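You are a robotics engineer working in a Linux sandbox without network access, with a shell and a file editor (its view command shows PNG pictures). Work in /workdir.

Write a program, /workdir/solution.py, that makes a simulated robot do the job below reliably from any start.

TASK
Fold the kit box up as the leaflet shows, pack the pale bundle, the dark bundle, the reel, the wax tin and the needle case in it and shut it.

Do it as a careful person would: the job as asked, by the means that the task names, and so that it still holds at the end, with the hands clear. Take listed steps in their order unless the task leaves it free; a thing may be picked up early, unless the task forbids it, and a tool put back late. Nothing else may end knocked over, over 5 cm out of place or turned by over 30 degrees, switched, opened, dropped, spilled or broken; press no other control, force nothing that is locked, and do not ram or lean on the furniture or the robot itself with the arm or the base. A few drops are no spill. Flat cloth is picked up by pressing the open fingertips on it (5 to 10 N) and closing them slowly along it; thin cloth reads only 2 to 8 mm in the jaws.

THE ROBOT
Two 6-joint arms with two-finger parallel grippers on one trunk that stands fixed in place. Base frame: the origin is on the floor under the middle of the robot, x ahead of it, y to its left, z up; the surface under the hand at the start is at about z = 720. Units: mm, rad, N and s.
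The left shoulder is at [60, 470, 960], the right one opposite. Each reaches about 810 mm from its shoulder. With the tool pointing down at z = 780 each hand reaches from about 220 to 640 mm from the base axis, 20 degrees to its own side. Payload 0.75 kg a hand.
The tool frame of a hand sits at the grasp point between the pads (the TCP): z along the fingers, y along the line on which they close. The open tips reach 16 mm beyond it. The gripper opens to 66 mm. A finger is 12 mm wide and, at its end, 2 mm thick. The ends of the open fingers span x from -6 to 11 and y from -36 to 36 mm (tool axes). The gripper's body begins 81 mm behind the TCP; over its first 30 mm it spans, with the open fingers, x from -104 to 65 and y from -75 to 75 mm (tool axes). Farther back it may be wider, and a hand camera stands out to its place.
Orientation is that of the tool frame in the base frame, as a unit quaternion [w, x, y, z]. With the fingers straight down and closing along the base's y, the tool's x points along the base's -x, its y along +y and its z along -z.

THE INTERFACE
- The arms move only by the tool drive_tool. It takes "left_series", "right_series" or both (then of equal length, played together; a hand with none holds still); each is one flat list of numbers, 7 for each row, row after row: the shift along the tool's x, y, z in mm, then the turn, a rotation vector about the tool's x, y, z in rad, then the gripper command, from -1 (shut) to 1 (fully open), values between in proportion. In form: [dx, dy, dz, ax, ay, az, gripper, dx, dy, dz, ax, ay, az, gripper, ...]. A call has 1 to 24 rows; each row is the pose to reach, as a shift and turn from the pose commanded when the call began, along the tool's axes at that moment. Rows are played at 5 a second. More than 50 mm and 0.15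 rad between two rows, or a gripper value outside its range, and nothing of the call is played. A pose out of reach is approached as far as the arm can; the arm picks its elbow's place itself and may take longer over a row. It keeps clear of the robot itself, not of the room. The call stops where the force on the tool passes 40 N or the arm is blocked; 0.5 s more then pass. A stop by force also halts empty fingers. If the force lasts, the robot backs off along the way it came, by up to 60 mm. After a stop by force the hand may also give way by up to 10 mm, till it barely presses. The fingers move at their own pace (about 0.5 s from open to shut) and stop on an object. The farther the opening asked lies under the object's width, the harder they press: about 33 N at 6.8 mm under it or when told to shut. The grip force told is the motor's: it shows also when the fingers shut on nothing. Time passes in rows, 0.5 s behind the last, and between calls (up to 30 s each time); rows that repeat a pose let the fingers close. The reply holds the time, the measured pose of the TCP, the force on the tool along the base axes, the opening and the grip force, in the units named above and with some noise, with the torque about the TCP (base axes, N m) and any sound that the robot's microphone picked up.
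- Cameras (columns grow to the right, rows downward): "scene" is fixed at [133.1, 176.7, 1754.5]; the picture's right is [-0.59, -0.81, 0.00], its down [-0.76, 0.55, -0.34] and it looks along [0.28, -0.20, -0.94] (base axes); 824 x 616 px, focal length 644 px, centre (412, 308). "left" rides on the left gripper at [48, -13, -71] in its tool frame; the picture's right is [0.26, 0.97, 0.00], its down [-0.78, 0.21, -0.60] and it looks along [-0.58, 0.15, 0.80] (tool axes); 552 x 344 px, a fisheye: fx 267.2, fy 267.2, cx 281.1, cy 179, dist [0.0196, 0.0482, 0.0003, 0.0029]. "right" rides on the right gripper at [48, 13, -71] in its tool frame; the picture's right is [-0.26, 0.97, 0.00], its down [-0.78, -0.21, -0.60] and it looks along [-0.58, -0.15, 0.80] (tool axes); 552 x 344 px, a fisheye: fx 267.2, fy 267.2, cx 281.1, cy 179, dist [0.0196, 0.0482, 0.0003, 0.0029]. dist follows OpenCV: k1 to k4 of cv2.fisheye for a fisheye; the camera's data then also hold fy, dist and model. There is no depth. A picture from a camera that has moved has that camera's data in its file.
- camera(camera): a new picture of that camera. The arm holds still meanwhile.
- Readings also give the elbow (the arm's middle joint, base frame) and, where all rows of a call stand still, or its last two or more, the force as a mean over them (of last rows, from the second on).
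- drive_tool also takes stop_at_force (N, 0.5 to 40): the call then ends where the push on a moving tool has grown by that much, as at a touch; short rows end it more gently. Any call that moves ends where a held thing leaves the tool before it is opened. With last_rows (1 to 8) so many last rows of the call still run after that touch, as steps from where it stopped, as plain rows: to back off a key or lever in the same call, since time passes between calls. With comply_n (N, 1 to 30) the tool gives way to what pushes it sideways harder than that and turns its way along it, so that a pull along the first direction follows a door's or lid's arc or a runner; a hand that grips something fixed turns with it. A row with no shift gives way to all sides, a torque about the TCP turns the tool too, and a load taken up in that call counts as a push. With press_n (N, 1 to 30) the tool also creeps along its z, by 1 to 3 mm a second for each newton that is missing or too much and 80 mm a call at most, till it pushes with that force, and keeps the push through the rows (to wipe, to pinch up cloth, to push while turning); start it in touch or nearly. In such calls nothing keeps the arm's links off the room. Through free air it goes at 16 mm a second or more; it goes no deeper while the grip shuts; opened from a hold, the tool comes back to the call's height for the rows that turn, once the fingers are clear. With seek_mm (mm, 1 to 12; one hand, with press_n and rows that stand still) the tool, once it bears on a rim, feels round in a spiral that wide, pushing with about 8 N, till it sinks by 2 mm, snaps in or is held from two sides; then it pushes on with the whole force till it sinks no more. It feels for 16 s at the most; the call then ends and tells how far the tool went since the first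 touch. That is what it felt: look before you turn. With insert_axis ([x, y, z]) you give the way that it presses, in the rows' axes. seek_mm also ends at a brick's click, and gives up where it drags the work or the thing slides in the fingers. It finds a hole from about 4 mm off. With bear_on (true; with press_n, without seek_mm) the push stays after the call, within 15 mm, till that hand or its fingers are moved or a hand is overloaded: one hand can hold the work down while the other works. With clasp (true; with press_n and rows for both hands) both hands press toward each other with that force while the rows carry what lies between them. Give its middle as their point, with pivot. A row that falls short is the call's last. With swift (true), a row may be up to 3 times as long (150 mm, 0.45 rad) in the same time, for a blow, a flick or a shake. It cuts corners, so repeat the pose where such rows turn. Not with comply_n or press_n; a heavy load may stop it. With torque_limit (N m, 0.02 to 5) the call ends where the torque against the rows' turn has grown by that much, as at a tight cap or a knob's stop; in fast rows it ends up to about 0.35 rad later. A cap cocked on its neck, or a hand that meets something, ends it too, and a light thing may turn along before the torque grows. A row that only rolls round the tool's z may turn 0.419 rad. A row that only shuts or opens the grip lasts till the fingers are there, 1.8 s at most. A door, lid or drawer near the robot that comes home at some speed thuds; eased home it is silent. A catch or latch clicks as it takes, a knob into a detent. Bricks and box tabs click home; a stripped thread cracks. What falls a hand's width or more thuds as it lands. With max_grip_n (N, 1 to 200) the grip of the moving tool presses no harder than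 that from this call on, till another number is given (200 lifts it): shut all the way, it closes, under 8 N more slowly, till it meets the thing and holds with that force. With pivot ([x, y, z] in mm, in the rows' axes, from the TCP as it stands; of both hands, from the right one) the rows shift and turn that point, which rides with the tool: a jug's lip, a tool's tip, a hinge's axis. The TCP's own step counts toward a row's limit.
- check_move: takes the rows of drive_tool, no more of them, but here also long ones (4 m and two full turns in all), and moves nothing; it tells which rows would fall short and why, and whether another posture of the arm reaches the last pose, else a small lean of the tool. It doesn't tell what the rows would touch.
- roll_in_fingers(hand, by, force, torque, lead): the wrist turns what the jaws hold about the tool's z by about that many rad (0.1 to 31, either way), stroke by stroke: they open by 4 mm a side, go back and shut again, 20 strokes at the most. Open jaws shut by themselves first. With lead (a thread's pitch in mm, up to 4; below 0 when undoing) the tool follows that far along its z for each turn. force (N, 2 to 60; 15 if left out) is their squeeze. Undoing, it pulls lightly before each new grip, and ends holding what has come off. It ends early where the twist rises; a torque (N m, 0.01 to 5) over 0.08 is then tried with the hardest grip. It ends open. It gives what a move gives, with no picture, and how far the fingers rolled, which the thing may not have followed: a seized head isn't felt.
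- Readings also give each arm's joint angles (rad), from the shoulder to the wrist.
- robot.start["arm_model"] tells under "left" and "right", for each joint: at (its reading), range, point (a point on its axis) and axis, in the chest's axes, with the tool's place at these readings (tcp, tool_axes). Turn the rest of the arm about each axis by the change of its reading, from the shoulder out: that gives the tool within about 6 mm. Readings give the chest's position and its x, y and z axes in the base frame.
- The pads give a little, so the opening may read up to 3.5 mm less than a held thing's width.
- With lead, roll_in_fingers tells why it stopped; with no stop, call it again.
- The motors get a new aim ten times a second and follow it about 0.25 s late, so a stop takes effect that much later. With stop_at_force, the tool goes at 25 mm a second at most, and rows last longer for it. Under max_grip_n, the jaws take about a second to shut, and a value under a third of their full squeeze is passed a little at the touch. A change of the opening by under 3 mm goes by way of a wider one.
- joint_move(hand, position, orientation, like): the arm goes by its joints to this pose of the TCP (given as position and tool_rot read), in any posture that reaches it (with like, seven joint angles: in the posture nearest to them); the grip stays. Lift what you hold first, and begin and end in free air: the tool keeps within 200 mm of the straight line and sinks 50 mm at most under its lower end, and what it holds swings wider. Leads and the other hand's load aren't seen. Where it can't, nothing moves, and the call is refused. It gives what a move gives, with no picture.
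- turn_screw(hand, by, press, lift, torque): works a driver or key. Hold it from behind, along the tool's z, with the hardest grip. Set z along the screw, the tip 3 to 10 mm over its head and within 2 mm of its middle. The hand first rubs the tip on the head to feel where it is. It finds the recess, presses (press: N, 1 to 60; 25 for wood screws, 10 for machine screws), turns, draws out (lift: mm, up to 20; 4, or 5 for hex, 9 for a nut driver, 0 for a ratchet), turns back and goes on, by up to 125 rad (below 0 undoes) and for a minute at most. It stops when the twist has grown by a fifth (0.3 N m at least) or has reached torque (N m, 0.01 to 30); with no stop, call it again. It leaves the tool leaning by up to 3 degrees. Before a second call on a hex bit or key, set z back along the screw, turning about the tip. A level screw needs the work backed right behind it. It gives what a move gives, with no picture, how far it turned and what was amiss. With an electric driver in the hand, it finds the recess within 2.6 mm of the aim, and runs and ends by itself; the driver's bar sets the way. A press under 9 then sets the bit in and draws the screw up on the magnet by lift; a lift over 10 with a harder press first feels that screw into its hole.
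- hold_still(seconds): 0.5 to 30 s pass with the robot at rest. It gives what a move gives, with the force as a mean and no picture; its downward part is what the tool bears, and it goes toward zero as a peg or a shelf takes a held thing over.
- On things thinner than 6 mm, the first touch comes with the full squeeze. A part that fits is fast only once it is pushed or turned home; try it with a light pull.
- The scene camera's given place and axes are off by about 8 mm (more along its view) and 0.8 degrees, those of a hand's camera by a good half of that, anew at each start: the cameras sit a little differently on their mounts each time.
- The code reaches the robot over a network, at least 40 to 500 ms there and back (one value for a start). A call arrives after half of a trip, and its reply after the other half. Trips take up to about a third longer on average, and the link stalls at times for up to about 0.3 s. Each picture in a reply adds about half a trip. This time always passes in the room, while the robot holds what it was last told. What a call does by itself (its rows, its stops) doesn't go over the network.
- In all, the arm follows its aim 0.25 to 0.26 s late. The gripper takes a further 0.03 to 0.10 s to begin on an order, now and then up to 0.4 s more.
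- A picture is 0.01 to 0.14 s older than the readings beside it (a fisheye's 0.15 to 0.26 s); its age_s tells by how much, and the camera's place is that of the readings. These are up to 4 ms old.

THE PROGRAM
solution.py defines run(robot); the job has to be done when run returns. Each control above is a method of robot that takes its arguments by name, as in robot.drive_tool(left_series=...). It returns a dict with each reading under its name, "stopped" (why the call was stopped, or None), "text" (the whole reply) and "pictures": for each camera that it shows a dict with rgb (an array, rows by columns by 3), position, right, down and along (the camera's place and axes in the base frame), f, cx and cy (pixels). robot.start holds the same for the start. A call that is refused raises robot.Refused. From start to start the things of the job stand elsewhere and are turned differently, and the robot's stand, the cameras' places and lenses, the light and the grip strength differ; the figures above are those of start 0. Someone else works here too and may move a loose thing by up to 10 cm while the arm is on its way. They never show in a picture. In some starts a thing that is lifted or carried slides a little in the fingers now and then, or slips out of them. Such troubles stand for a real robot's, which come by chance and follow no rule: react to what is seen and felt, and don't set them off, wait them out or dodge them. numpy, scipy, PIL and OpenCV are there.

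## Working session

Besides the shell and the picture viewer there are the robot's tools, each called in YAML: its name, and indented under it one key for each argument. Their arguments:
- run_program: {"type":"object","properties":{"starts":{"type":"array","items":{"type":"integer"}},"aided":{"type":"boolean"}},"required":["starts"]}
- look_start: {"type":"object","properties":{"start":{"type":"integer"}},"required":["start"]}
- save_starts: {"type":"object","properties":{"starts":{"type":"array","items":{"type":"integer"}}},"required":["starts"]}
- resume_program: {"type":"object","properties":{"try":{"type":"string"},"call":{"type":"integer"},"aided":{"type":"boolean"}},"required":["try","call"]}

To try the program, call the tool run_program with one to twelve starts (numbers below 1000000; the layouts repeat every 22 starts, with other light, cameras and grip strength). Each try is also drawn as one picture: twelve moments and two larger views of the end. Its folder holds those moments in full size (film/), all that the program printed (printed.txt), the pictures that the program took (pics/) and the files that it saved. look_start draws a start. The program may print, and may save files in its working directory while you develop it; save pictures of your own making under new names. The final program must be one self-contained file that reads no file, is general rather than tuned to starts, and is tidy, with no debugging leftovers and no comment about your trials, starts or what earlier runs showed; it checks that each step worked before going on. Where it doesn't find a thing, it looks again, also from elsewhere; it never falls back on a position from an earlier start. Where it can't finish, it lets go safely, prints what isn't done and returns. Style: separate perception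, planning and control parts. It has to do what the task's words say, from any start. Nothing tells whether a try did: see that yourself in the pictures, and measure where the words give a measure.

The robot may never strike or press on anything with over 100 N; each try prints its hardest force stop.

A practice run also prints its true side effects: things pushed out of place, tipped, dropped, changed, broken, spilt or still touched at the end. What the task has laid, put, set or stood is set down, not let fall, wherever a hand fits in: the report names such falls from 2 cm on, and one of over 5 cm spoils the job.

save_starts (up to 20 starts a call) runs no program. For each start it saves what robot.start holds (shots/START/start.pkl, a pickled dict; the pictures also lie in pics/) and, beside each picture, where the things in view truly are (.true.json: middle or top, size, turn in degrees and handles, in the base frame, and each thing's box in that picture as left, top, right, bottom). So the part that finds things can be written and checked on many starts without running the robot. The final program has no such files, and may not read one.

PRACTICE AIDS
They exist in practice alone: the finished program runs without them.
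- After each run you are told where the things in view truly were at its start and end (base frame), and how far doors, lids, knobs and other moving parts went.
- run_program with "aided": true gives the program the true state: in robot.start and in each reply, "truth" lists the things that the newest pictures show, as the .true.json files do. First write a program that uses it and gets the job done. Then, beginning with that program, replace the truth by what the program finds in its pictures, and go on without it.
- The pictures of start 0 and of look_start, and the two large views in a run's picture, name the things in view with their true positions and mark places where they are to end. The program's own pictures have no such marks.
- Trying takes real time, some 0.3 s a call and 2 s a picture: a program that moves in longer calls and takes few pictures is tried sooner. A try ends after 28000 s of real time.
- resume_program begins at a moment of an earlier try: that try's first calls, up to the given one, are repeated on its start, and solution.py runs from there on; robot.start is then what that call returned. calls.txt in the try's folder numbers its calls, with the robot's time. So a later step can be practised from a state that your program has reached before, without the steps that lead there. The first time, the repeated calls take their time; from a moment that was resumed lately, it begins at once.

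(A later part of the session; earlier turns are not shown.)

run_program:
  starts: [352,353,355,358,361,364,366,367,368,369,372,373]

```text
start 352: the program ran to its end; ended at 2289 s after 1039 calls; force stops 0; side effects: none; picture: runs/047_start352/film.png
truly, at the start (base frame, mm): kit box middle [362.0, -8.0, 721.0], turned -29.0 degrees; pale bundle middle [351.0, 385.0, 732.0], turned 58.0 degrees; kit box inside top [363.0, -7.0, 723.0], turned -29.0 degrees; dark bundle middle [626.0, 314.0, 732.0], turned 147.0 degrees; reel middle [516.0, -279.0, 732.0], turned 50.0 degrees; wax tin middle [421.0, -280.0, 730.0], turned 0.0 degrees; needle case middle [273.0, -283.0, 729.0], turned -152.0 degrees; kit box left lid wing middle [384.0, 234.0, 721.0], turned to 0.0 degrees (shut 90.0, open 0.0); kit box left back ear middle [322.0, 141.0, 721.0], turned to 0.0 degrees (shut 90.0, open 0.0); kit box lid middle [467.0, 185.0, 721.0], turned to 0.0 degrees (shut 90.0, open 0.0); kit box back wall middle [416.0, 91.0, 721.0], turned to -0.0 degrees (shut 90.0, open 0.0); kit box lid flap middle [516.0, 274.0, 721.0], turned to 0.0 degrees (shut 90.0, open 0.0); kit box left side middle [268.0, 43.0, 721.0], turned to -0.0 degrees (shut 90.0, open 0.0); kit box right lid wing middle [554.0, 141.0, 721.0], turned to 0.0 degrees (shut 90.0, open 0.0); kit box right back ear middle [510.0, 39.0, 721.0], turned to 0.0 degrees (shut 90.0, open 0.0); kit box right front ear middle [403.0, -158.0, 721.0], turned to -0.0 degrees (shut 90.0, open 0.0)
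truly, at the end (base frame, mm): kit box middle [379.0, -53.0, 721.0], turned 0.0 degrees; kit box inside top [379.0, -51.0, 723.0], turned 0.0 degrees; pale slat middle [413.0, -556.0, 748.0], turned -90.0 degrees; kit box wall top middle [378.0, -137.0, 773.0], turned to 89.6 degrees (shut 90.0, open 0.0); pale slat middle [413.0, -608.0, 748.0], turned -89.0 degrees; kit box front wall middle [378.0, -140.0, 747.0], turned to 89.4 degrees (shut 90.0, open 0.0); kit box inner wall middle [378.0, -133.0, 747.0], turned to 89.6 degrees (shut 90.0, open 0.0); gift tray middle [400.0, 635.0, 734.0], turned -90.0 degrees; pale slat middle [413.0, -660.0, 748.0], turned -92.0 degrees; dark slat middle [585.0, -556.0, 748.0], turned -88.0 degrees; kit box lid middle [379.0, -46.0, 769.0], turned to 94.1 degrees (shut 90.0, open 0.0); kit box left side middle [297.0, -53.0, 747.0], turned to 89.6 degrees (shut 90.0, open 0.0); kit box left lid wing middle [302.0, -49.0, 749.0], turned to 91.8 degrees (shut 90.0, open 0.0); dark slat middle [585.0, -608.0, 748.0], turned -90.0 degrees; kit box back wall middle [379.0, 34.0, 747.0], turned to 88.2 degrees (shut 90.0, open 0.0); kit box right side middle [460.0, -53.0, 747.0], turned to 89.6 degrees (shut 90.0, open 0.0)
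truly, parts that move: kit box left lid wing turns from 90 (shut) to 0 (open) degrees: 0 at the start, 0 to 158.3 on the way, 91.8 at the end; kit box left back ear turns from 90 (shut) to 0 (open) degrees: 0 at the start, -27.9 to 172 on the way, 90.3 at the end; kit box lid turns from 90 (shut) to 0 (open) degrees: 0 at the start, -1.5 to 94.4 on the way, 94.1 at the end; kit box back wall turns from 90 (shut) to 0 (open) degrees: -0 at the start, -0.2 to 90.8 on the way, 88.2 at the end; kit box lid flap turns from 90 (shut) to 0 (open) degrees: 0 at the start, 0 to 112.1 on the way, 85.7 at the end; kit box left side turns from 90 (shut) to 0 (open) degrees: -0 at the start, -0 to 146.8 on the way, 89.6 at the end; kit box right lid wing turns from 90 (shut) to 0 (open) degrees: 0 at the start, 0 to 162.7 on the way, 94.1 at the end; kit box right back ear turns from 90 (shut) to 0 (open) degrees: 0 at the start, -21.2 to 172 on the way, 90.3 at the end
The box is folded, packed and shut.

start 353: the program ran to its end; ended at 2103 s after 1057 calls; force stops 0; side effects: none; picture: runs/047_start353/film.png
truly, at the start (base frame, mm): kit box middle [451.0, 12.0, 721.0], turned 11.0 degrees; pale bundle middle [573.0, 304.0, 732.0], turned 118.0 degrees; kit box inside top [451.0, 13.0, 723.0], turned 11.0 degrees; dark bundle middle [318.0, 384.0, 732.0], turned -92.0 degrees; reel middle [598.0, -308.0, 732.0], turned -92.0 degrees; wax tin middle [469.0, -248.0, 730.0], turned 159.0 degrees; needle case middle [255.0, -249.0, 729.0], turned 124.0 degrees; kit box left front ear middle [368.0, -119.0, 721.0], turned to -0.0 degrees (shut 90.0, open 0.0); kit box left side middle [346.0, -9.0, 721.0], turned to -0.0 degrees (shut 90.0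, open 0.0); kit box front wall middle [473.0, -98.0, 721.0], turned to -0.0 degrees (shut 90.0, open 0.0); kit box wall top middle [478.0, -127.0, 721.0], turned to -0.0 degrees (shut 90.0, open 0.0); kit box inner wall middle [484.0, -155.0, 721.0], turned to -0.0 degrees (shut 90.0, open 0.0); kit box left back ear middle [324.0, 101.0, 721.0], turned to 0.0 degrees (shut 90.0, open 0.0); kit box left lid wing middle [313.0, 211.0, 721.0], turned to 0.0 degrees (shut 90.0, open 0.0); kit box back wall middle [429.0, 122.0, 721.0], turned to -0.0 degrees (shut 90.0, open 0.0); kit box lid middle [408.0, 227.0, 721.0], turned to 0.0 degrees (shut 90.0, open 0.0)
truly, at the end (base frame, mm): kit box inside top [385.0, -57.0, 723.0], turned -1.0 degrees; pale slat middle [413.0, -556.0, 748.0], turned -90.0 degrees; kit box wall top middle [384.0, -142.0, 773.0], turned to 89.1 degrees (shut 90.0, open 0.0); pale slat middle [413.0, -608.0, 748.0], turned -89.0 degrees; kit box front wall middle [384.0, -145.0, 747.0], turned to 89.4 degrees (shut 90.0, open 0.0); kit box inner wall middle [384.0, -138.0, 747.0], turned to 90.1 degrees (shut 90.0, open 0.0); gift tray middle [400.0, 635.0, 734.0], turned -90.0 degrees; pale slat middle [413.0, -660.0, 748.0], turned -92.0 degrees; dark slat middle [585.0, -556.0, 748.0], turned -88.0 degrees; kit box lid middle [385.0, -52.0, 769.0], turned to 93.7 degrees (shut 90.0, open 0.0); kit box left side middle [303.0, -58.0, 747.0], turned to 89.6 degrees (shut 90.0, open 0.0); kit box left lid wing middle [308.0, -54.0, 749.0], turned to 91.5 degrees (shut 90.0, open 0.0); dark slat middle [585.0, -608.0, 748.0], turned -90.0 degrees; kit box back wall middle [385.0, 29.0, 747.0], turned to 88.6 degrees (shut 90.0, open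 0.0); kit box right side middle [466.0, -59.0, 747.0], turned to 89.6 degrees (shut 90.0, open 0.0); kit box right lid wing middle [460.0, -56.0, 749.0], turned to 94.1 degrees (shut 90.0, open 0.0)
truly, parts that move: kit box left front ear turns from 90 (shut) to 0 (open) degrees: -0 at the start, -33.7 to 166.4 on the way, 89.6 at the end; kit box left side turns from 90 (shut) to 0 (open) degrees: -0 at the start, -0 to 148.2 on the way, 89.6 at the end; kit box front wall turns from 90 (shut) to 0 (open) degrees: -0 at the start, -0 to 90.7 on the way, 89.4 at the end; kit box wall top turns from 90 (shut) to 0 (open) degrees: -0 at the start, -0.3 to 97 on the way, 89.1 at the end; kit box inner wall turns from 90 (shut) to 0 (open) degrees: -0 at the start, -0.1 to 108.7 on the way, 90.1 at the end; kit box left back ear turns from 90 (shut) to 0 (open) degrees: 0 at the start, -33.7 to 172 on the way, 90.7 at the end; kit box left lid wing turns from 90 (shut) to 0 (open) degrees: 0 at the start, 0 to 159.4 on the way, 91.5 at the end; kit box back wall turns from 90 (shut) to 0 (open) degrees: -0 at the start, -0.2 to 90.7 on the way, 88.6 at the end
Setback (put the needle case aside): the needle case is not where it was
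The box is folded, packed and shut.

start 355: the program ran to its end; ended at 2057 s after 960 calls; force stops 0; side effects: none; picture: runs/047_start355/film.png
truly, at the start (base frame, mm): kit box middle [433.0, -83.0, 721.0], turned 22.0 degrees; pale bundle middle [619.0, 282.0, 732.0], turned 9.0 degrees; kit box inside top [433.0, -81.0, 723.0], turned 22.0 degrees; dark bundle middle [509.0, 382.0, 732.0], turned 40.0 degrees; reel middle [548.0, -314.0, 732.0], turned -133.0 degrees; wax tin middle [424.0, -406.0, 730.0], turned 172.0 degrees; needle case middle [599.0, -400.0, 729.0], turned -158.0 degrees; kit box left front ear middle [376.0, -227.0, 721.0], turned to -0.0 degrees (shut 90.0, open 0.0); kit box front wall middle [475.0, -187.0, 721.0], turned to -0.0 degrees (shut 90.0, open 0.0); kit box wall top middle [486.0, -214.0, 721.0], turned to -0.0 degrees (shut 90.0, open 0.0); kit box inner wall middle [496.0, -240.0, 721.0], turned to -0.0 degrees (shut 90.0, open 0.0); kit box left side middle [334.0, -123.0, 721.0], turned to -0.0 degrees (shut 90.0, open 0.0); kit box right front ear middle [574.0, -148.0, 721.0], turned to -0.0 degrees (shut 90.0, open 0.0); kit box right side middle [533.0, -43.0, 721.0], turned to -0.0 degrees (shut 90.0, open 0.0); kit box lid middle [352.0, 121.0, 721.0], turned to 0.0 degrees (shut 90.0, open 0.0); kit box left back ear middle [292.0, -19.0, 721.0], turned to 0.0 degrees (shut 90.0, open 0.0)
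truly, at the end (base frame, mm): kit box middle [381.0, -47.0, 721.0], turned -1.0 degrees; kit box inside top [381.0, -45.0, 723.0], turned -1.0 degrees; kit box wall top middle [379.0, -130.0, 773.0], turned to 89.6 degrees (shut 90.0, open 0.0); kit box front wall middle [378.0, -134.0, 747.0], turned to 89.4 degrees (shut 90.0, open 0.0); kit box inner wall middle [379.0, -126.0, 747.0], turned to 89.6 degrees (shut 90.0, open 0.0); gift tray middle [450.0, 585.0, 734.0], turned -90.0 degrees; pale slat middle [463.0, -606.0, 748.0], turned -90.0 degrees; pale slat middle [463.0, -658.0, 748.0], turned -89.0 degrees; kit box lid middle [381.0, -40.0, 769.0], turned to 94.6 degrees (shut 90.0, open 0.0); kit box left side middle [299.0, -45.0, 747.0], turned to 89.8 degrees (shut 90.0, open 0.0); kit box left lid wing middle [304.0, -40.0, 749.0], turned to 91.8 degrees (shut 90.0, open 0.0); kit box back wall middle [383.0, 41.0, 747.0], turned to 87.7 degrees (shut 90.0, open 0.0); kit box right side middle [462.0, -49.0, 747.0], turned to 89.6 degrees (shut 90.0, open 0.0); kit box right lid wing middle [455.0, -44.0, 749.0], turned to 97.8 degrees (shut 90.0, open 0.0); pale slat middle [463.0, -710.0, 748.0], turned -92.0 degrees; dark slat middle [635.0, -606.0, 748.0], turned -88.0 degrees
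truly, parts that move: kit box left front ear turns from 90 (shut) to 0 (open) degrees: -0 at the start, -53.9 to 167 on the way, 89.6 at the end; kit box front wall turns from 90 (shut) to 0 (open) degrees: -0 at the start, -0 to 90.5 on the way, 89.4 at the end; kit box wall top turns from 90 (shut) to 0 (open) degrees: -0 at the start, -0 to 97 on the way, 89.6 at the end; kit box inner wall turns from 90 (shut) to 0 (open) degrees: -0 at the start, -0 to 108.8 on the way, 89.6 at the end; kit box left side turns from 90 (shut) to 0 (open) degrees: -0 at the start, -0 to 153.4 on the way, 89.8 at the end; kit box right front ear turns from 90 (shut) to 0 (open) degrees: -0 at the start, -23.1 to 164.4 on the way, 89.6 at the end; kit box right side turns from 90 (shut) to 0 (open) degrees: -0 at the start, -0 to 144.6 on the way, 89.6 at the end; kit box lid turns from 90 (shut) to 0 (open) degrees: 0 at the start, -1.4 to 94.6 on the way, 94.6 at the end
The box is folded, packed and shut.

start 358: the program ran to its end; ended at 2328 s after 1109 calls; force stops 0; side effects: none; picture: runs/047_start358/film.png
truly, at the start (base frame, mm): kit box middle [446.0, 14.0, 721.0], turned -1.0 degrees; pale bundle middle [539.0, 468.0, 732.0], turned 154.0 degrees; kit box inside top [446.0, 16.0, 723.0], turned -1.0 degrees; dark bundle middle [367.0, 518.0, 732.0], turned -161.0 degrees; reel middle [308.0, -202.0, 732.0], turned -124.0 degrees; wax tin middle [625.0, -162.0, 730.0], turned -117.0 degrees; needle case middle [397.0, -245.0, 729.0], turned 159.0 degrees; kit box left back ear middle [341.0, 128.0, 721.0], turned to 0.0 degrees (shut 90.0, open 0.0); kit box left lid wing middle [354.0, 239.0, 721.0], turned to 0.0 degrees (shut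 90.0, open 0.0); kit box back wall middle [448.0, 126.0, 721.0], turned to -0.0 degrees (shut 90.0, open 0.0); kit box lid middle [450.0, 233.0, 721.0], turned to 0.0 degrees (shut 90.0, open 0.0); kit box left side middle [338.0, 17.0, 721.0], turned to -0.0 degrees (shut 90.0, open 0.0); kit box lid flap middle [453.0, 336.0, 721.0], turned to 0.0 degrees (shut 90.0, open 0.0); kit box right lid wing middle [547.0, 235.0, 721.0], turned to 0.0 degrees (shut 90.0, open 0.0); kit box right back ear middle [555.0, 124.0, 721.0], turned to 0.0 degrees (shut 90.0, open 0.0); kit box left front ear middle [336.0, -96.0, 721.0], turned to -0.0 degrees (shut 90.0, open 0.0)
truly, at the end (base frame, mm): kit box middle [381.0, -48.0, 721.0], turned 0.0 degrees; kit box inside top [381.0, -46.0, 723.0], turned 0.0 degrees; pale slat middle [463.0, -506.0, 748.0], turned -90.0 degrees; pale slat middle [463.0, -558.0, 748.0], turned -89.0 degrees; kit box wall top middle [380.0, -132.0, 773.0], turned to 88.7 degrees (shut 90.0, open 0.0); kit box front wall middle [380.0, -135.0, 747.0], turned to 89.4 degrees (shut 90.0, open 0.0); kit box inner wall middle [380.0, -128.0, 747.0], turned to 90.6 degrees (shut 90.0, open 0.0); pale slat middle [463.0, -610.0, 748.0], turned -92.0 degrees; dark slat middle [635.0, -506.0, 748.0], turned -88.0 degrees; kit box lid middle [381.0, -42.0, 769.0], turned to 93.6 degrees (shut 90.0, open 0.0); kit box left side middle [299.0, -48.0, 747.0], turned to 89.6 degrees (shut 90.0, open 0.0); kit box left lid wing middle [304.0, -44.0, 749.0], turned to 92.0 degrees (shut 90.0, open 0.0); gift tray middle [450.0, 685.0, 734.0], turned -90.0 degrees; kit box back wall middle [381.0, 39.0, 747.0], turned to 88.7 degrees (shut 90.0, open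 0.0); dark slat middle [635.0, -558.0, 748.0], turned -90.0 degrees; kit box right lid wing middle [456.0, -45.0, 749.0], turned to 95.6 degrees (shut 90.0, open 0.0)
truly, parts that move: kit box left back ear turns from 90 (shut) to 0 (open) degrees: 0 at the start, -27.9 to 172 on the way, 90.7 at the end; kit box left lid wing turns from 90 (shut) to 0 (open) degrees: 0 at the start, 0 to 158.9 on the way, 92 at the end; kit box back wall turns from 90 (shut) to 0 (open) degrees: -0 at the start, -1 to 90.8 on the way, 88.7 at the end; kit box lid turns from 90 (shut) to 0 (open) degrees: 0 at the start, -1.4 to 93.6 on the way, 93.6 at the end; kit box left side turns from 90 (shut) to 0 (open) degrees: -0 at the start, -0 to 146.8 on the way, 89.6 at the end; kit box lid flap turns from 90 (shut) to 0 (open) degrees: 0 at the start, 0 to 112.3 on the way, 86.3 at the end; kit box right lid wing turns from 90 (shut) to 0 (open) degrees: 0 at the start, 0 to 165.6 on the way, 95.6 at the end; kit box right back ear turns from 90 (shut) to 0 (open) degrees: 0 at the start, -17.8 to 172 on the way, 91 at the end
Setback (fold side -1): the card's edge did not come up
Setback (fold back ear +1): a move was cut short: stopped in row 14 (left hand): the held thing left the tool; the commanded pose is now the measured one
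Setback (pack the dark bundle): the dark bundle is not in the jaws
The box is folded, packed and shut.

start 361: the program ran to its end; ended at 2389 s after 1129 calls; force stops 0; side effects: none; picture: runs/047_start361/film.png
truly, at the start (base frame, mm): kit box middle [353.0, -118.0, 722.0], turned -9.0 degrees; pale bundle middle [599.0, 337.0, 732.0], turned -78.0 degrees; kit box inside top [354.0, -117.0, 723.0], turned -9.0 degrees; dark bundle middle [566.0, 121.0, 732.0], turned -5.0 degrees; reel middle [579.0, -467.0, 732.0], turned 12.0 degrees; wax tin middle [577.0, -384.0, 730.0], turned -7.0 degrees; needle case middle [416.0, -492.0, 729.0], turned -44.0 degrees; kit box right front ear middle [441.0, -246.0, 722.0], turned to -0.0 degrees (shut 90.0, open 0.0); kit box inner wall middle [326.0, -286.0, 722.0], turned to -0.0 degrees (shut 90.0, open 0.0); kit box back wall middle [371.0, -7.0, 722.0], turned to -0.0 degrees (shut 90.0, open 0.0); kit box wall top middle [331.0, -258.0, 722.0], turned to -0.0 degrees (shut 90.0, open 0.0); kit box left back ear middle [266.0, 9.0, 722.0], turned to -0.0 degrees (shut 90.0, open 0.0); kit box lid middle [388.0, 98.0, 722.0], turned to 0.0 degrees (shut 90.0, open 0.0); kit box front wall middle [335.0, -229.0, 722.0], turned to -0.0 degrees (shut 90.0, open 0.0); kit box left lid wing middle [293.0, 117.0, 722.0], turned to -0.0 degrees (shut 90.0, open 0.0); kit box right back ear middle [477.0, -25.0, 722.0], turned to -0.0 degrees (shut 90.0, open 0.0)
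truly, at the end (base frame, mm): kit box middle [384.0, -51.0, 721.0], turned 0.0 degrees; kit box inside top [384.0, -49.0, 723.0], turned 0.0 degrees; gift tray middle [450.0, 485.0, 734.0], turned -90.0 degrees; kit box wall top middle [384.0, -134.0, 772.0], turned to 90.6 degrees (shut 90.0, open 0.0); kit box front wall middle [384.0, -138.0, 747.0], turned to 89.4 degrees (shut 90.0, open 0.0); kit box inner wall middle [384.0, -130.0, 747.0], turned to 88.6 degrees (shut 90.0, open 0.0); kit box lid middle [384.0, -44.0, 769.0], turned to 94.2 degrees (shut 90.0, open 0.0); kit box left side middle [303.0, -50.0, 747.0], turned to 89.6 degrees (shut 90.0, open 0.0); kit box left lid wing middle [309.0, -46.0, 749.0], turned to 93.8 degrees (shut 90.0, open 0.0); kit box right side middle [466.0, -51.0, 747.0], turned to 89.6 degrees (shut 90.0, open 0.0); kit box right lid wing middle [460.0, -47.0, 749.0], turned to 94.4 degrees (shut 90.0, open 0.0); kit box left back ear middle [332.0, 33.0, 747.0], turned to 90.0 degrees (shut 90.0, open 0.0); kit box back wall middle [385.0, 37.0, 747.0], turned to 88.1 degrees (shut 90.0, open 0.0); pale slat middle [463.0, -706.0, 748.0], turned -90.0 degrees; pale slat middle [463.0, -758.0, 748.0], turned -89.0 degrees
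truly, parts that move: kit box right front ear turns from 90 (shut) to 0 (open) degrees: -0 at the start, -22.8 to 164.5 on the way, 89.6 at the end; kit box inner wall turns from 90 (shut) to 0 (open) degrees: -0 at the start, -0 to 109.2 on the way, 88.6 at the end; kit box back wall turns from 90 (shut) to 0 (open) degrees: -0 at the start, -1.6 to 90.6 on the way, 88.1 at the end; kit box wall top turns from 90 (shut) to 0 (open) degrees: -0 at the start, -0.1 to 97 on the way, 90.6 at the end; kit box left back ear turns from 90 (shut) to 0 (open) degrees: -0 at the start, -30.5 to 169.5 on the way, 90 at the end; kit box lid turns from 90 (shut) to 0 (open) degrees: 0 at the start, -1.4 to 94.2 on the way, 94.2 at the end; kit box front wall turns from 90 (shut) to 0 (open) degrees: -0 at the start, -0 to 90.6 on the way, 89.4 at the end; kit box left lid wing turns from 90 (shut) to 0 (open) degrees: -0 at the start, -0 to 162 on the way, 93.8 at the end
Setback (fold back ear -1): a move was cut short: stopped in row 6 (left hand): the held thing left the tool; the commanded pose is now the measured one
Setback (pack the wax tin): the wax tin is not in the jaws
The box is folded, packed and shut.

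start 364: the program ran to its end; ended at 2449 s after 1115 calls; force stops 0; side effects: none; picture: runs/047_start364/film.png
truly, at the start (base frame, mm): kit box middle [459.0, -46.0, 721.0], turned -7.0 degrees; pale bundle middle [339.0, 330.0, 732.0], turned -134.0 degrees; kit box inside top [459.0, -44.0, 723.0], turned -7.0 degrees; dark bundle middle [512.0, 343.0, 732.0], turned 125.0 degrees; reel middle [617.0, -240.0, 732.0], turned 106.0 degrees; wax tin middle [440.0, -348.0, 730.0], turned -41.0 degrees; needle case middle [711.0, -336.0, 729.0], turned -16.0 degrees; kit box left back ear middle [366.0, 78.0, 721.0], turned to 0.0 degrees (shut 90.0, open 0.0); kit box inner wall middle [439.0, -214.0, 721.0], turned to -0.0 degrees (shut 90.0, open 0.0); kit box wall top middle [442.0, -186.0, 721.0], turned to -0.0 degrees (shut 90.0, open 0.0); kit box left lid wing middle [389.0, 187.0, 721.0], turned to 0.0 degrees (shut 90.0, open 0.0); kit box front wall middle [445.0, -157.0, 721.0], turned to -0.0 degrees (shut 90.0, open 0.0); kit box back wall middle [472.0, 66.0, 721.0], turned to -0.0 degrees (shut 90.0, open 0.0); kit box lid middle [484.0, 172.0, 721.0], turned to 0.0 degrees (shut 90.0, open 0.0); kit box left front ear middle [339.0, -145.0, 721.0], turned to -0.0 degrees (shut 90.0, open 0.0); kit box right front ear middle [552.0, -170.0, 721.0], turned to -0.0 degrees (shut 90.0, open 0.0)
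truly, at the end (base frame, mm): kit box inside top [388.0, -51.0, 723.0], turned 1.0 degrees; pale slat middle [463.0, -556.0, 748.0], turned -90.0 degrees; kit box wall top middle [388.0, -136.0, 773.0], turned to 90.5 degrees (shut 90.0, open 0.0); kit box front wall middle [388.0, -140.0, 747.0], turned to 89.4 degrees (shut 90.0, open 0.0); kit box inner wall middle [388.0, -133.0, 747.0], turned to 88.7 degrees (shut 90.0, open 0.0); pale slat middle [463.0, -608.0, 748.0], turned -89.0 degrees; gift tray middle [450.0, 635.0, 734.0], turned -90.0 degrees; pale slat middle [463.0, -660.0, 748.0], turned -92.0 degrees; kit box lid middle [388.0, -46.0, 769.0], turned to 94.6 degrees (shut 90.0, open 0.0); kit box left side middle [306.0, -54.0, 747.0], turned to 89.9 degrees (shut 90.0, open 0.0); kit box left lid wing middle [310.0, -49.0, 749.0], turned to 89.0 degrees (shut 90.0, open 0.0); dark slat middle [635.0, -556.0, 748.0], turned -88.0 degrees; kit box back wall middle [387.0, 35.0, 747.0], turned to 87.7 degrees (shut 90.0, open 0.0); kit box right side middle [469.0, -52.0, 747.0], turned to 89.6 degrees (shut 90.0, open 0.0); kit box right lid wing middle [463.0, -48.0, 749.0], turned to 94.7 degrees (shut 90.0, open 0.0); dark slat middle [635.0, -608.0, 748.0], turned -90.0 degrees
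truly, parts that move: kit box left back ear turns from 90 (shut) to 0 (open) degrees: 0 at the start, -62.4 to 172 on the way, 89.6 at the end; kit box inner wall turns from 90 (shut) to 0 (open) degrees: -0 at the start, -0 to 108.4 on the way, 88.7 at the end; kit box wall top turns from 90 (shut) to 0 (open) degrees: -0 at the start, -0 to 97.1 on the way, 90.5 at the end; kit box left lid wing turns from 90 (shut) to 0 (open) degrees: 0 at the start, 0 to 154.3 on the way, 89 at the end; kit box front wall turns from 90 (shut) to 0 (open) degrees: -0 at the start, -0 to 90.8 on the way, 89.4 at the end; kit box back wall turns from 90 (shut) to 0 (open) degrees: -0 at the start, -1.3 to 90.7 on the way, 87.7 at the end; kit box lid turns from 90 (shut) to 0 (open) degrees: 0 at the start, -1.3 to 94.6 on the way, 94.6 at the end; kit box left front ear turns from 90 (shut) to 0 (open) degrees: -0 at the start, -62.4 to 165.9 on the way, 89.6 at the end
Setback (fold back ear +1): a move was cut short: stopped in row 7 (left hand): the held thing left the tool; the commanded pose is now the measured one
Setback (pack the pale bundle): the pale bundle is not in the jaws
The box is folded, packed and shut.

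start 366: the program ran to its end; ended at 2167 s after 1013 calls; force stops 0; side effects: none; picture: runs/047_start366/film.png
truly, at the start (base frame, mm): kit box middle [382.0, 19.0, 721.0], turned -12.0 degrees; pale bundle middle [553.0, 502.0, 732.0], turned -164.0 degrees; kit box inside top [383.0, 20.0, 723.0], turned -12.0 degrees; dark bundle middle [305.0, 445.0, 732.0], turned 53.0 degrees; reel middle [526.0, -275.0, 732.0], turned 86.0 degrees; wax tin middle [336.0, -232.0, 730.0], turned 107.0 degrees; needle case middle [420.0, -246.0, 729.0], turned -31.0 degrees; kit box wall top middle [352.0, -119.0, 721.0], turned to -0.0 degrees (shut 90.0, open 0.0); kit box inner wall middle [346.0, -147.0, 721.0], turned to -0.0 degrees (shut 90.0, open 0.0); kit box front wall middle [358.0, -91.0, 721.0], turned to -0.0 degrees (shut 90.0, open 0.0); kit box right front ear middle [463.0, -114.0, 721.0], turned to -0.0 degrees (shut 90.0, open 0.0); kit box left front ear middle [254.0, -69.0, 721.0], turned to -0.0 degrees (shut 90.0, open 0.0); kit box right side middle [487.0, -4.0, 721.0], turned to -0.0 degrees (shut 90.0, open 0.0); kit box lid middle [429.0, 233.0, 721.0], turned to 0.0 degrees (shut 90.0, open 0.0); kit box left lid wing middle [335.0, 257.0, 721.0], turned to 0.0 degrees (shut 90.0, open 0.0); kit box back wall middle [406.0, 128.0, 721.0], turned to -0.0 degrees (shut 90.0, open 0.0)
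truly, at the end (base frame, mm): kit box middle [390.0, -44.0, 721.0], turned 1.0 degrees; kit box inside top [390.0, -43.0, 723.0], turned 1.0 degrees; pale slat middle [413.0, -506.0, 748.0], turned -90.0 degrees; pale slat middle [413.0, -558.0, 748.0], turned -89.0 degrees; kit box wall top middle [391.0, -128.0, 773.0], turned to 89.4 degrees (shut 90.0, open 0.0); pale slat middle [413.0, -610.0, 748.0], turned -92.0 degrees; kit box front wall middle [391.0, -131.0, 747.0], turned to 89.4 degrees (shut 90.0, open 0.0); kit box inner wall middle [391.0, -124.0, 747.0], turned to 89.8 degrees (shut 90.0, open 0.0); kit box lid flap middle [391.0, -120.0, 745.0], turned to 85.1 degrees (shut 90.0, open 0.0); dark slat middle [585.0, -506.0, 748.0], turned -88.0 degrees; dark slat middle [585.0, -558.0, 748.0], turned -90.0 degrees; gift tray middle [400.0, 685.0, 734.0], turned -90.0 degrees; kit box lid middle [390.0, -37.0, 769.0], turned to 94.6 degrees (shut 90.0, open 0.0); kit box left side middle [308.0, -45.0, 747.0], turned to 90.0 degrees (shut 90.0, open 0.0); kit box left lid wing middle [314.0, -41.0, 749.0], turned to 93.8 degrees (shut 90.0, open 0.0); dark slat middle [585.0, -610.0, 748.0], turned -91.0 degrees
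truly, parts that move: kit box wall top turns from 90 (shut) to 0 (open) degrees: -0 at the start, -0 to 97.4 on the way, 89.4 at the end; kit box inner wall turns from 90 (shut) to 0 (open) degrees: -0 at the start, -0 to 109 on the way, 89.8 at the end; kit box front wall turns from 90 (shut) to 0 (open) degrees: -0 at the start, -0.1 to 91.3 on the way, 89.4 at the end; kit box right front ear turns from 90 (shut) to 0 (open) degrees: -0 at the start, -15.3 to 165.1 on the way, 89.6 at the end; kit box left front ear turns from 90 (shut) to 0 (open) degrees: -0 at the start, -58.1 to 165 on the way, 89.6 at the end; kit box right side turns from 90 (shut) to 0 (open) degrees: -0 at the start, -0 to 142 on the way, 89.6 at the end; kit box lid turns from 90 (shut) to 0 (open) degrees: 0 at the start, -0.3 to 94.6 on the way, 94.6 at the end; kit box left lid wing turns from 90 (shut) to 0 (open) degrees: 0 at the start, 0 to 161.5 on the way, 93.8 at the end
Setback (fold back ear -1): a move was cut short: stopped in row 5 (left hand): the held thing left the tool; the commanded pose is now the measured one
The box is folded, packed and shut.

start 367: the program ran to its end; ended at 2333 s after 1047 calls; force stops 1, the hardest at 40 N; side effects: none; picture: runs/047_start367/film.png
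truly, at the start (base frame, mm): kit box middle [423.0, -22.0, 721.0], turned -12.0 degrees; pale bundle middle [467.0, 399.0, 732.0], turned -169.0 degrees; kit box inside top [423.0, -20.0, 723.0], turned -12.0 degrees; dark bundle middle [532.0, 443.0, 732.0], turned -21.0 degrees; reel middle [463.0, -301.0, 732.0], turned -7.0 degrees; wax tin middle [310.0, -220.0, 730.0], turned 170.0 degrees; needle case middle [333.0, -311.0, 729.0], turned -82.0 degrees; kit box left lid wing middle [374.0, 216.0, 721.0], turned to 0.0 degrees (shut 90.0, open 0.0); kit box left back ear middle [341.0, 110.0, 721.0], turned to 0.0 degrees (shut 90.0, open 0.0); kit box lid middle [468.0, 192.0, 721.0], turned to 0.0 degrees (shut 90.0, open 0.0); kit box back wall middle [446.0, 88.0, 721.0], turned to -0.0 degrees (shut 90.0, open 0.0); kit box inner wall middle [388.0, -188.0, 721.0], turned to -0.0 degrees (shut 90.0, open 0.0); kit box wall top middle [393.0, -160.0, 721.0], turned to -0.0 degrees (shut 90.0, open 0.0); kit box front wall middle [399.0, -132.0, 721.0], turned to -0.0 degrees (shut 90.0, open 0.0); kit box lid flap middle [490.0, 293.0, 721.0], turned to 0.0 degrees (shut 90.0, open 0.0); kit box left side middle [318.0, 0.0, 721.0], turned to -0.0 degrees (shut 90.0, open 0.0)
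truly, at the end (base frame, mm): kit box inside top [384.0, -53.0, 723.0], turned 0.0 degrees; pale slat middle [463.0, -556.0, 748.0], turned -90.0 degrees; kit box wall top middle [384.0, -138.0, 773.0], turned to 90.5 degrees (shut 90.0, open 0.0); kit box front wall middle [384.0, -142.0, 747.0], turned to 89.4 degrees (shut 90.0, open 0.0); kit box inner wall middle [384.0, -134.0, 747.0], turned to 88.7 degrees (shut 90.0, open 0.0); pale slat middle [463.0, -608.0, 748.0], turned -89.0 degrees; gift tray middle [450.0, 635.0, 734.0], turned -90.0 degrees; pale slat middle [463.0, -660.0, 748.0], turned -92.0 degrees; kit box lid middle [384.0, -48.0, 769.0], turned to 94.6 degrees (shut 90.0, open 0.0); kit box left side middle [303.0, -55.0, 747.0], turned to 89.8 degrees (shut 90.0, open 0.0); kit box left lid wing middle [308.0, -50.0, 749.0], turned to 91.1 degrees (shut 90.0, open 0.0); dark slat middle [635.0, -556.0, 748.0], turned -88.0 degrees; kit box back wall middle [385.0, 33.0, 747.0], turned to 87.7 degrees (shut 90.0, open 0.0); kit box right side middle [466.0, -55.0, 747.0], turned to 89.6 degrees (shut 90.0, open 0.0); kit box right lid wing middle [460.0, -50.0, 749.0], turned to 92.3 degrees (shut 90.0, open 0.0); dark slat middle [635.0, -608.0, 748.0], turned -90.0 degrees
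truly, parts that move: kit box left lid wing turns from 90 (shut) to 0 (open) degrees: 0 at the start, 0 to 157.5 on the way, 91.1 at the end; kit box left back ear turns from 90 (shut) to 0 (open) degrees: 0 at the start, -51.6 to 172 on the way, 89.5 at the end; kit box lid turns from 90 (shut) to 0 (open) degrees: 0 at the start, -1.4 to 94.6 on the way, 94.6 at the end; kit box back wall turns from 90 (shut) to 0 (open) degrees: -0 at the start, -0.3 to 90.6 on the way, 87.7 at the end; kit box inner wall turns from 90 (shut) to 0 (open) degrees: -0 at the start, -0 to 108.7 on the way, 88.7 at the end; kit box wall top turns from 90 (shut) to 0 (open) degrees: -0 at the start, -0.1 to 97 on the way, 90.5 at the end; kit box front wall turns from 90 (shut) to 0 (open) degrees: -0 at the start, -0 to 90.7 on the way, 89.4 at the end; kit box lid flap turns from 90 (shut) to 0 (open) degrees: 0 at the start, 0 to 114.9 on the way, 85.1 at the end
Setback (fold back ear -1): a move was cut short: stopped in row 7 (left hand): the held thing left the tool; the commanded pose is now the measured one
Setback (fold back ear +1): a move was cut short: stopped in row 10 (left hand): the held thing left the tool; the commanded pose is now the measured one
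Setback (bring the card within reach): a move was cut short: stopped in row 8 (left hand): the force on the tool passed its limit at 40 N (the readings are from after the stop); the commanded pose is now the measured one
The box is folded, packed and shut.

start 368: the program ran to its end; ended at 2295 s after 1033 calls; force stops 0; side effects: none; picture: runs/047_start368/film.png
truly, at the start (base frame, mm): kit box middle [454.0, -114.0, 721.0], turned 17.0 degrees; pale bundle middle [310.0, 391.0, 732.0], turned 64.0 degrees; kit box inside top [453.0, -113.0, 723.0], turned 17.0 degrees; dark bundle middle [574.0, 374.0, 732.0], turned -117.0 degrees; reel middle [307.0, -324.0, 732.0], turned 60.0 degrees; wax tin middle [498.0, -309.0, 733.0], turned 14.0 degrees; needle case middle [385.0, -348.0, 729.0], turned -117.0 degrees; kit box lid middle [390.0, 95.0, 721.0], turned to 0.0 degrees (shut 90.0, open 0.0); kit box back wall middle [421.0, -7.0, 721.0], turned to 0.0 degrees (shut 90.0, open 0.0); kit box right lid wing middle [482.0, 127.0, 721.0], turned to 0.0 degrees (shut 90.0, open 0.0); kit box left lid wing middle [296.0, 70.0, 721.0], turned to 0.0 degrees (shut 90.0, open 0.0); kit box right back ear middle [524.0, 24.0, 721.0], turned to 0.0 degrees (shut 90.0, open 0.0); kit box lid flap middle [360.0, 193.0, 721.0], turned to 0.0 degrees (shut 90.0, open 0.0); kit box left back ear middle [319.0, -39.0, 721.0], turned to 0.0 degrees (shut 90.0, open 0.0); kit box right side middle [556.0, -83.0, 721.0], turned to -0.0 degrees (shut 90.0, open 0.0); kit box left side middle [351.0, -146.0, 721.0], turned to -0.0 degrees (shut 90.0, open 0.0)
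truly, at the end (base frame, mm): kit box middle [385.0, -41.0, 721.0], turned -1.0 degrees; kit box inside top [385.0, -40.0, 723.0], turned -1.0 degrees; kit box wall top middle [383.0, -125.0, 773.0], turned to 90.3 degrees (shut 90.0, open 0.0); gift tray middle [450.0, 585.0, 734.0], turned -90.0 degrees; kit box front wall middle [383.0, -128.0, 747.0], turned to 89.4 degrees (shut 90.0, open 0.0); kit box inner wall middle [383.0, -121.0, 747.0], turned to 88.9 degrees (shut 90.0, open 0.0); pale slat middle [463.0, -606.0, 748.0], turned -90.0 degrees; pale slat middle [463.0, -658.0, 748.0], turned -89.0 degrees; kit box lid middle [385.0, -34.0, 769.0], turned to 94.6 degrees (shut 90.0, open 0.0); kit box left side middle [303.0, -40.0, 747.0], turned to 89.6 degrees (shut 90.0, open 0.0); kit box left lid wing middle [309.0, -36.0, 749.0], turned to 94.3 degrees (shut 90.0, open 0.0); kit box back wall middle [386.0, 46.0, 747.0], turned to 87.7 degrees (shut 90.0, open 0.0); kit box right side middle [467.0, -43.0, 747.0], turned to 89.6 degrees (shut 90.0, open 0.0); pale slat middle [463.0, -710.0, 748.0], turned -92.0 degrees; kit box right lid wing middle [460.0, -38.0, 749.0], turned to 96.2 degrees (shut 90.0, open 0.0); dark slat middle [635.0, -606.0, 748.0], turned -88.0 degrees
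truly, parts that move: kit box lid turns from 90 (shut) to 0 (open) degrees: 0 at the start, -0.2 to 94.6 on the way, 94.6 at the end; kit box back wall turns from 90 (shut) to 0 (open) degrees: 0 at the start, -1 to 90.7 on the way, 87.7 at the end; kit box right lid wing turns from 90 (shut) to 0 (open) degrees: 0 at the start, 0 to 165.4 on the way, 96.2 at the end; kit box left lid wing turns from 90 (shut) to 0 (open) degrees: 0 at the start, 0 to 161.9 on the way, 94.3 at the end; kit box right back ear turns from 90 (shut) to 0 (open) degrees: 0 at the start, -19.7 to 172 on the way, 89.5 at the end; kit box lid flap turns from 90 (shut) to 0 (open) degrees: 0 at the start, 0 to 111.8 on the way, 85.1 at the end; kit box left back ear turns from 90 (shut) to 0 (open) degrees: 0 at the start, -35.4 to 172 on the way, 89.5 at the end; kit box right side turns from 90 (shut) to 0 (open) degrees: -0 at the start, -0 to 143.4 on the way, 89.6 at the end
Setback (fold side -1): the card's edge did not come up
The box is folded, packed and shut.

start 369: the program ran to its end; ended at 2396 s after 1128 calls; force stops 1, the hardest at 40 N; side effects: none; picture: runs/047_start369/film.png
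truly, at the start (base frame, mm): kit box middle [417.0, -19.0, 722.0], turned 147.0 degrees; pale bundle middle [469.0, 228.0, 732.0], turned -74.0 degrees; kit box inside top [416.0, -21.0, 723.0], turned 147.0 degrees; dark bundle middle [461.0, 298.0, 732.0], turned 136.0 degrees; reel middle [475.0, -337.0, 732.0], turned -74.0 degrees; wax tin middle [694.0, -339.0, 730.0], turned -137.0 degrees; needle case middle [584.0, -345.0, 729.0], turned -53.0 degrees; kit box left lid wing middle [376.0, -259.0, 722.0], turned to -0.0 degrees (shut 90.0, open 0.0); kit box lid middle [297.0, -203.0, 722.0], turned to 0.0 degrees (shut 90.0, open 0.0); kit box left back ear middle [445.0, -171.0, 722.0], turned to -0.0 degrees (shut 90.0, open 0.0); kit box back wall middle [356.0, -113.0, 722.0], turned to -0.0 degrees (shut 90.0, open 0.0); kit box lid flap middle [241.0, -288.0, 722.0], turned to -0.0 degrees (shut 90.0, open 0.0); kit box right lid wing middle [214.0, -152.0, 722.0], turned to -0.0 degrees (shut 90.0, open 0.0); kit box right back ear middle [266.0, -54.0, 722.0], turned to -0.0 degrees (shut 90.0, open 0.0); kit box left side middle [507.0, -78.0, 722.0], turned to -0.0 degrees (shut 90.0, open 0.0); kit box right side middle [328.0, 39.0, 722.0], turned to -0.0 degrees (shut 90.0, open 0.0)
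truly, at the end (base frame, mm): kit box middle [369.0, 35.0, 721.0], turned -180.0 degrees; kit box inside top [370.0, 33.0, 723.0], turned -180.0 degrees; gift tray middle [450.0, 485.0, 734.0], turned -90.0 degrees; kit box wall top middle [369.0, 119.0, 772.0], turned to 91.7 degrees (shut 90.0, open 0.0); kit box front wall middle [369.0, 122.0, 747.0], turned to 89.4 degrees (shut 90.0, open 0.0); kit box inner wall middle [369.0, 115.0, 747.0], turned to 87.5 degrees (shut 90.0, open 0.0); kit box lid flap middle [369.0, 110.0, 745.0], turned to 85.1 degrees (shut 90.0, open 0.0); kit box back wall middle [370.0, -53.0, 747.0], turned to 87.7 degrees (shut 90.0, open 0.0); kit box right back ear middle [317.0, -49.0, 747.0], turned to 89.5 degrees (shut 90.0, open 0.0); kit box lid middle [370.0, 28.0, 769.0], turned to 94.6 degrees (shut 90.0, open 0.0); kit box right side middle [288.0, 34.0, 747.0], turned to 89.6 degrees (shut 90.0, open 0.0); pale slat middle [463.0, -706.0, 748.0], turned -90.0 degrees; kit box right lid wing middle [293.0, 30.0, 749.0], turned to 92.6 degrees (shut 90.0, open 0.0); kit box left side middle [451.0, 36.0, 747.0], turned to 89.6 degrees (shut 90.0, open 0.0); kit box left lid wing middle [447.0, 31.0, 749.0], turned to 90.0 degrees (shut 90.0, open 0.0); pale slat middle [463.0, -758.0, 748.0], turned -89.0 degrees
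truly, parts that move: kit box left lid wing turns from 90 (shut) to 0 (open) degrees: -0 at the start, -0 to 172 on the way, 90 at the end; kit box lid turns from 90 (shut) to 0 (open) degrees: 0 at the start, -1.4 to 94.6 on the way, 94.6 at the end; kit box left back ear turns from 90 (shut) to 0 (open) degrees: -0 at the start, -30.1 to 172 on the way, 89.5 at the end; kit box back wall turns from 90 (shut) to 0 (open) degrees: -0 at the start, -0.2 to 90.8 on the way, 87.7 at the end; kit box lid flap turns from 90 (shut) to 0 (open) degrees: -0 at the start, -0 to 113.1 on the way, 85.1 at the end; kit box right lid wing turns from 90 (shut) to 0 (open) degrees: -0 at the start, -0 to 160.5 on the way, 92.6 at the end; kit box right back ear turns from 90 (shut) to 0 (open) degrees: -0 at the start, -29.7 to 172 on the way, 89.5 at the end; kit box left side turns from 90 (shut) to 0 (open) degrees: -0 at the start, -0 to 147.4 on the way, 89.6 at the end
Setback (fold wing +1): a move was cut short: stopped in row 2 (right hand): the force on the tool passed its limit at 40 N (the readings are from after the stop); the commanded pose is now the measured one
The box is folded, packed and shut.

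start 372: the program ran to its end; ended at 2287 s after 1023 calls; force stops 0; side effects: none; picture: runs/047_start372/film.png
truly, at the start (base frame, mm): kit box middle [424.0, -121.0, 721.0], turned 26.0 degrees; pale bundle middle [628.0, 285.0, 732.0], turned -25.0 degrees; kit box inside top [423.0, -120.0, 723.0], turned 26.0 degrees; dark bundle middle [485.0, 248.0, 732.0], turned -174.0 degrees; reel middle [401.0, -381.0, 732.0], turned 156.0 degrees; wax tin middle [292.0, -435.0, 730.0], turned 83.0 degrees; needle case middle [386.0, -477.0, 729.0], turned -121.0 degrees; kit box lid middle [328.0, 76.0, 721.0], turned to 0.0 degrees (shut 90.0, open 0.0); kit box back wall middle [375.0, -20.0, 721.0], turned to -0.0 degrees (shut 90.0, open 0.0); kit box right lid wing middle [414.0, 121.0, 721.0], turned to 0.0 degrees (shut 90.0, open 0.0); kit box left lid wing middle [240.0, 37.0, 721.0], turned to 0.0 degrees (shut 90.0, open 0.0); kit box lid flap middle [283.0, 168.0, 721.0], turned to 0.0 degrees (shut 90.0, open 0.0); kit box right back ear middle [471.0, 26.0, 721.0], turned to 0.0 degrees (shut 90.0, open 0.0); kit box left front ear middle [376.0, -269.0, 721.0], turned to -0.0 degrees (shut 90.0, open 0.0); kit box left back ear middle [279.0, -67.0, 721.0], turned to 0.0 degrees (shut 90.0, open 0.0); kit box inner wall middle [498.0, -274.0, 721.0], turned to -0.0 degrees (shut 90.0, open 0.0)
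truly, at the end (base frame, mm): kit box middle [385.0, -53.0, 721.0], turned -1.0 degrees; kit box inside top [385.0, -51.0, 723.0], turned -1.0 degrees; gift tray middle [450.0, 535.0, 734.0], turned -90.0 degrees; kit box wall top middle [384.0, -136.0, 773.0], turned to 90.4 degrees (shut 90.0, open 0.0); kit box front wall middle [384.0, -139.0, 747.0], turned to 89.4 degrees (shut 90.0, open 0.0); kit box inner wall middle [385.0, -132.0, 747.0], turned to 88.8 degrees (shut 90.0, open 0.0); kit box lid flap middle [385.0, -128.0, 745.0], turned to 85.1 degrees (shut 90.0, open 0.0); pale slat middle [463.0, -656.0, 748.0], turned -90.0 degrees; kit box lid middle [386.0, -45.0, 769.0], turned to 94.6 degrees (shut 90.0, open 0.0); kit box left side middle [304.0, -52.0, 747.0], turned to 89.6 degrees (shut 90.0, open 0.0); kit box left lid wing middle [309.0, -47.0, 749.0], turned to 90.8 degrees (shut 90.0, open 0.0); kit box back wall middle [386.0, 35.0, 747.0], turned to 87.7 degrees (shut 90.0, open 0.0); pale slat middle [463.0, -708.0, 748.0], turned -89.0 degrees; kit box right side middle [467.0, -53.0, 747.0], turned to 89.6 degrees (shut 90.0, open 0.0); kit box right lid wing middle [460.0, -49.0, 749.0], turned to 98.4 degrees (shut 90.0, open 0.0); pale slat middle [463.0, -760.0, 748.0], turned -92.0 degrees
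truly, parts that move: kit box lid turns from 90 (shut) to 0 (open) degrees: 0 at the start, -1.3 to 94.6 on the way, 94.6 at the end; kit box back wall turns from 90 (shut) to 0 (open) degrees: -0 at the start, -0.3 to 90.8 on the way, 87.7 at the end; kit box right lid wing turns from 90 (shut) to 0 (open) degrees: 0 at the start, 0 to 169.7 on the way, 98.4 at the end; kit box left lid wing turns from 90 (shut) to 0 (open) degrees: 0 at the start, 0 to 156.5 on the way, 90.8 at the end; kit box lid flap turns from 90 (shut) to 0 (open) degrees: 0 at the start, 0 to 111.7 on the way, 85.1 at the end; kit box right back ear turns from 90 (shut) to 0 (open) degrees: 0 at the start, -29.9 to 172 on the way, 89.5 at the end; kit box left front ear turns from 90 (shut) to 0 (open) degrees: -0 at the start, -27.9 to 164.4 on the way, 89.6 at the end; kit box left back ear turns from 90 (shut) to 0 (open) degrees: 0 at the start, -27.9 to 172 on the way, 89.5 at the end
The box is folded, packed and shut.

start 373: the program ran to its end; ended at 2495 s after 1140 calls; force stops 0; side effects: none; picture: runs/047_start373/film.png
truly, at the start (base frame, mm): kit box middle [377.0, -32.0, 721.0], turned -33.0 degrees; pale bundle middle [453.0, 420.0, 732.0], turned -15.0 degrees; kit box inside top [378.0, -30.0, 723.0], turned -33.0 degrees; dark bundle middle [671.0, 232.0, 732.0], turned 173.0 degrees; reel middle [603.0, -393.0, 732.0], turned 139.0 degrees; wax tin middle [327.0, -293.0, 730.0], turned 161.0 degrees; needle case middle [267.0, -392.0, 729.0], turned -69.0 degrees; kit box left back ear middle [347.0, 120.0, 721.0], turned to 0.0 degrees (shut 90.0, open 0.0); kit box left lid wing middle [416.0, 208.0, 721.0], turned to 0.0 degrees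 (shut 90.0, open 0.0); kit box back wall middle [438.0, 63.0, 721.0], turned to -0.0 degrees (shut 90.0, open 0.0); kit box lid middle [495.0, 153.0, 721.0], turned to 0.0 degrees (shut 90.0, open 0.0); kit box left side middle [287.0, 26.0, 721.0], turned to -0.0 degrees (shut 90.0, open 0.0); kit box lid flap middle [550.0, 239.0, 721.0], turned to 0.0 degrees (shut 90.0, open 0.0); kit box right lid wing middle [579.0, 104.0, 721.0], turned to 0.0 degrees (shut 90.0, open 0.0); kit box right back ear middle [527.0, 5.0, 721.0], turned to 0.0 degrees (shut 90.0, open 0.0); kit box right front ear middle [406.0, -184.0, 721.0], turned to -0.0 degrees (shut 90.0, open 0.0)
truly, at the end (base frame, mm): kit box middle [390.0, -54.0, 721.0], turned -1.0 degrees; kit box inside top [390.0, -53.0, 723.0], turned -1.0 degrees; kit box wall top middle [388.0, -138.0, 773.0], turned to 89.3 degrees (shut 90.0, open 0.0); gift tray middle [400.0, 585.0, 734.0], turned -90.0 degrees; pale slat middle [413.0, -606.0, 748.0], turned -90.0 degrees; kit box front wall middle [388.0, -141.0, 747.0], turned to 89.4 degrees (shut 90.0, open 0.0); kit box inner wall middle [388.0, -134.0, 747.0], turned to 89.9 degrees (shut 90.0, open 0.0); pale slat middle [413.0, -658.0, 748.0], turned -89.0 degrees; kit box lid middle [390.0, -47.0, 769.0], turned to 94.4 degrees (shut 90.0, open 0.0); kit box left side middle [308.0, -53.0, 747.0], turned to 89.6 degrees (shut 90.0, open 0.0); kit box left lid wing middle [314.0, -49.0, 749.0], turned to 93.2 degrees (shut 90.0, open 0.0); dark slat middle [585.0, -606.0, 748.0], turned -88.0 degrees; pale slat middle [413.0, -710.0, 748.0], turned -92.0 degrees; kit box right side middle [471.0, -56.0, 747.0], turned to 89.6 degrees (shut 90.0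, open 0.0); kit box left back ear middle [338.0, 30.0, 747.0], turned to 89.5 degrees (shut 90.0, open 0.0); kit box back wall middle [391.0, 33.0, 747.0], turned to 87.9 degrees (shut 90.0, open 0.0)
truly, parts that move: kit box left back ear turns from 90 (shut) to 0 (open) degrees: 0 at the start, -36.1 to 172 on the way, 89.5 at the end; kit box left lid wing turns from 90 (shut) to 0 (open) degrees: 0 at the start, 0 to 160.8 on the way, 93.2 at the end; kit box back wall turns from 90 (shut) to 0 (open) degrees: -0 at the start, -1.6 to 90.8 on the way, 87.9 at the end; kit box lid turns from 90 (shut) to 0 (open) degrees: 0 at the start, -1.3 to 94.4 on the way, 94.4 at the end; kit box left side turns from 90 (shut) to 0 (open) degrees: -0 at the start, -0 to 148.7 on the way, 89.6 at the end; kit box lid flap turns from 90 (shut) to 0 (open) degrees: 0 at the start, 0 to 115.5 on the way, 85.4 at the end; kit box right lid wing turns from 90 (shut) to 0 (open) degrees: 0 at the start, 0 to 165.3 on the way, 95.9 at the end; kit box right back ear turns from 90 (shut) to 0 (open) degrees: 0 at the start, -14.7 to 172 on the way, 89.9 at the end
Setback (pack the wax tin): the wax tin is not in the jaws
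The box is folded, packed and shut.
```

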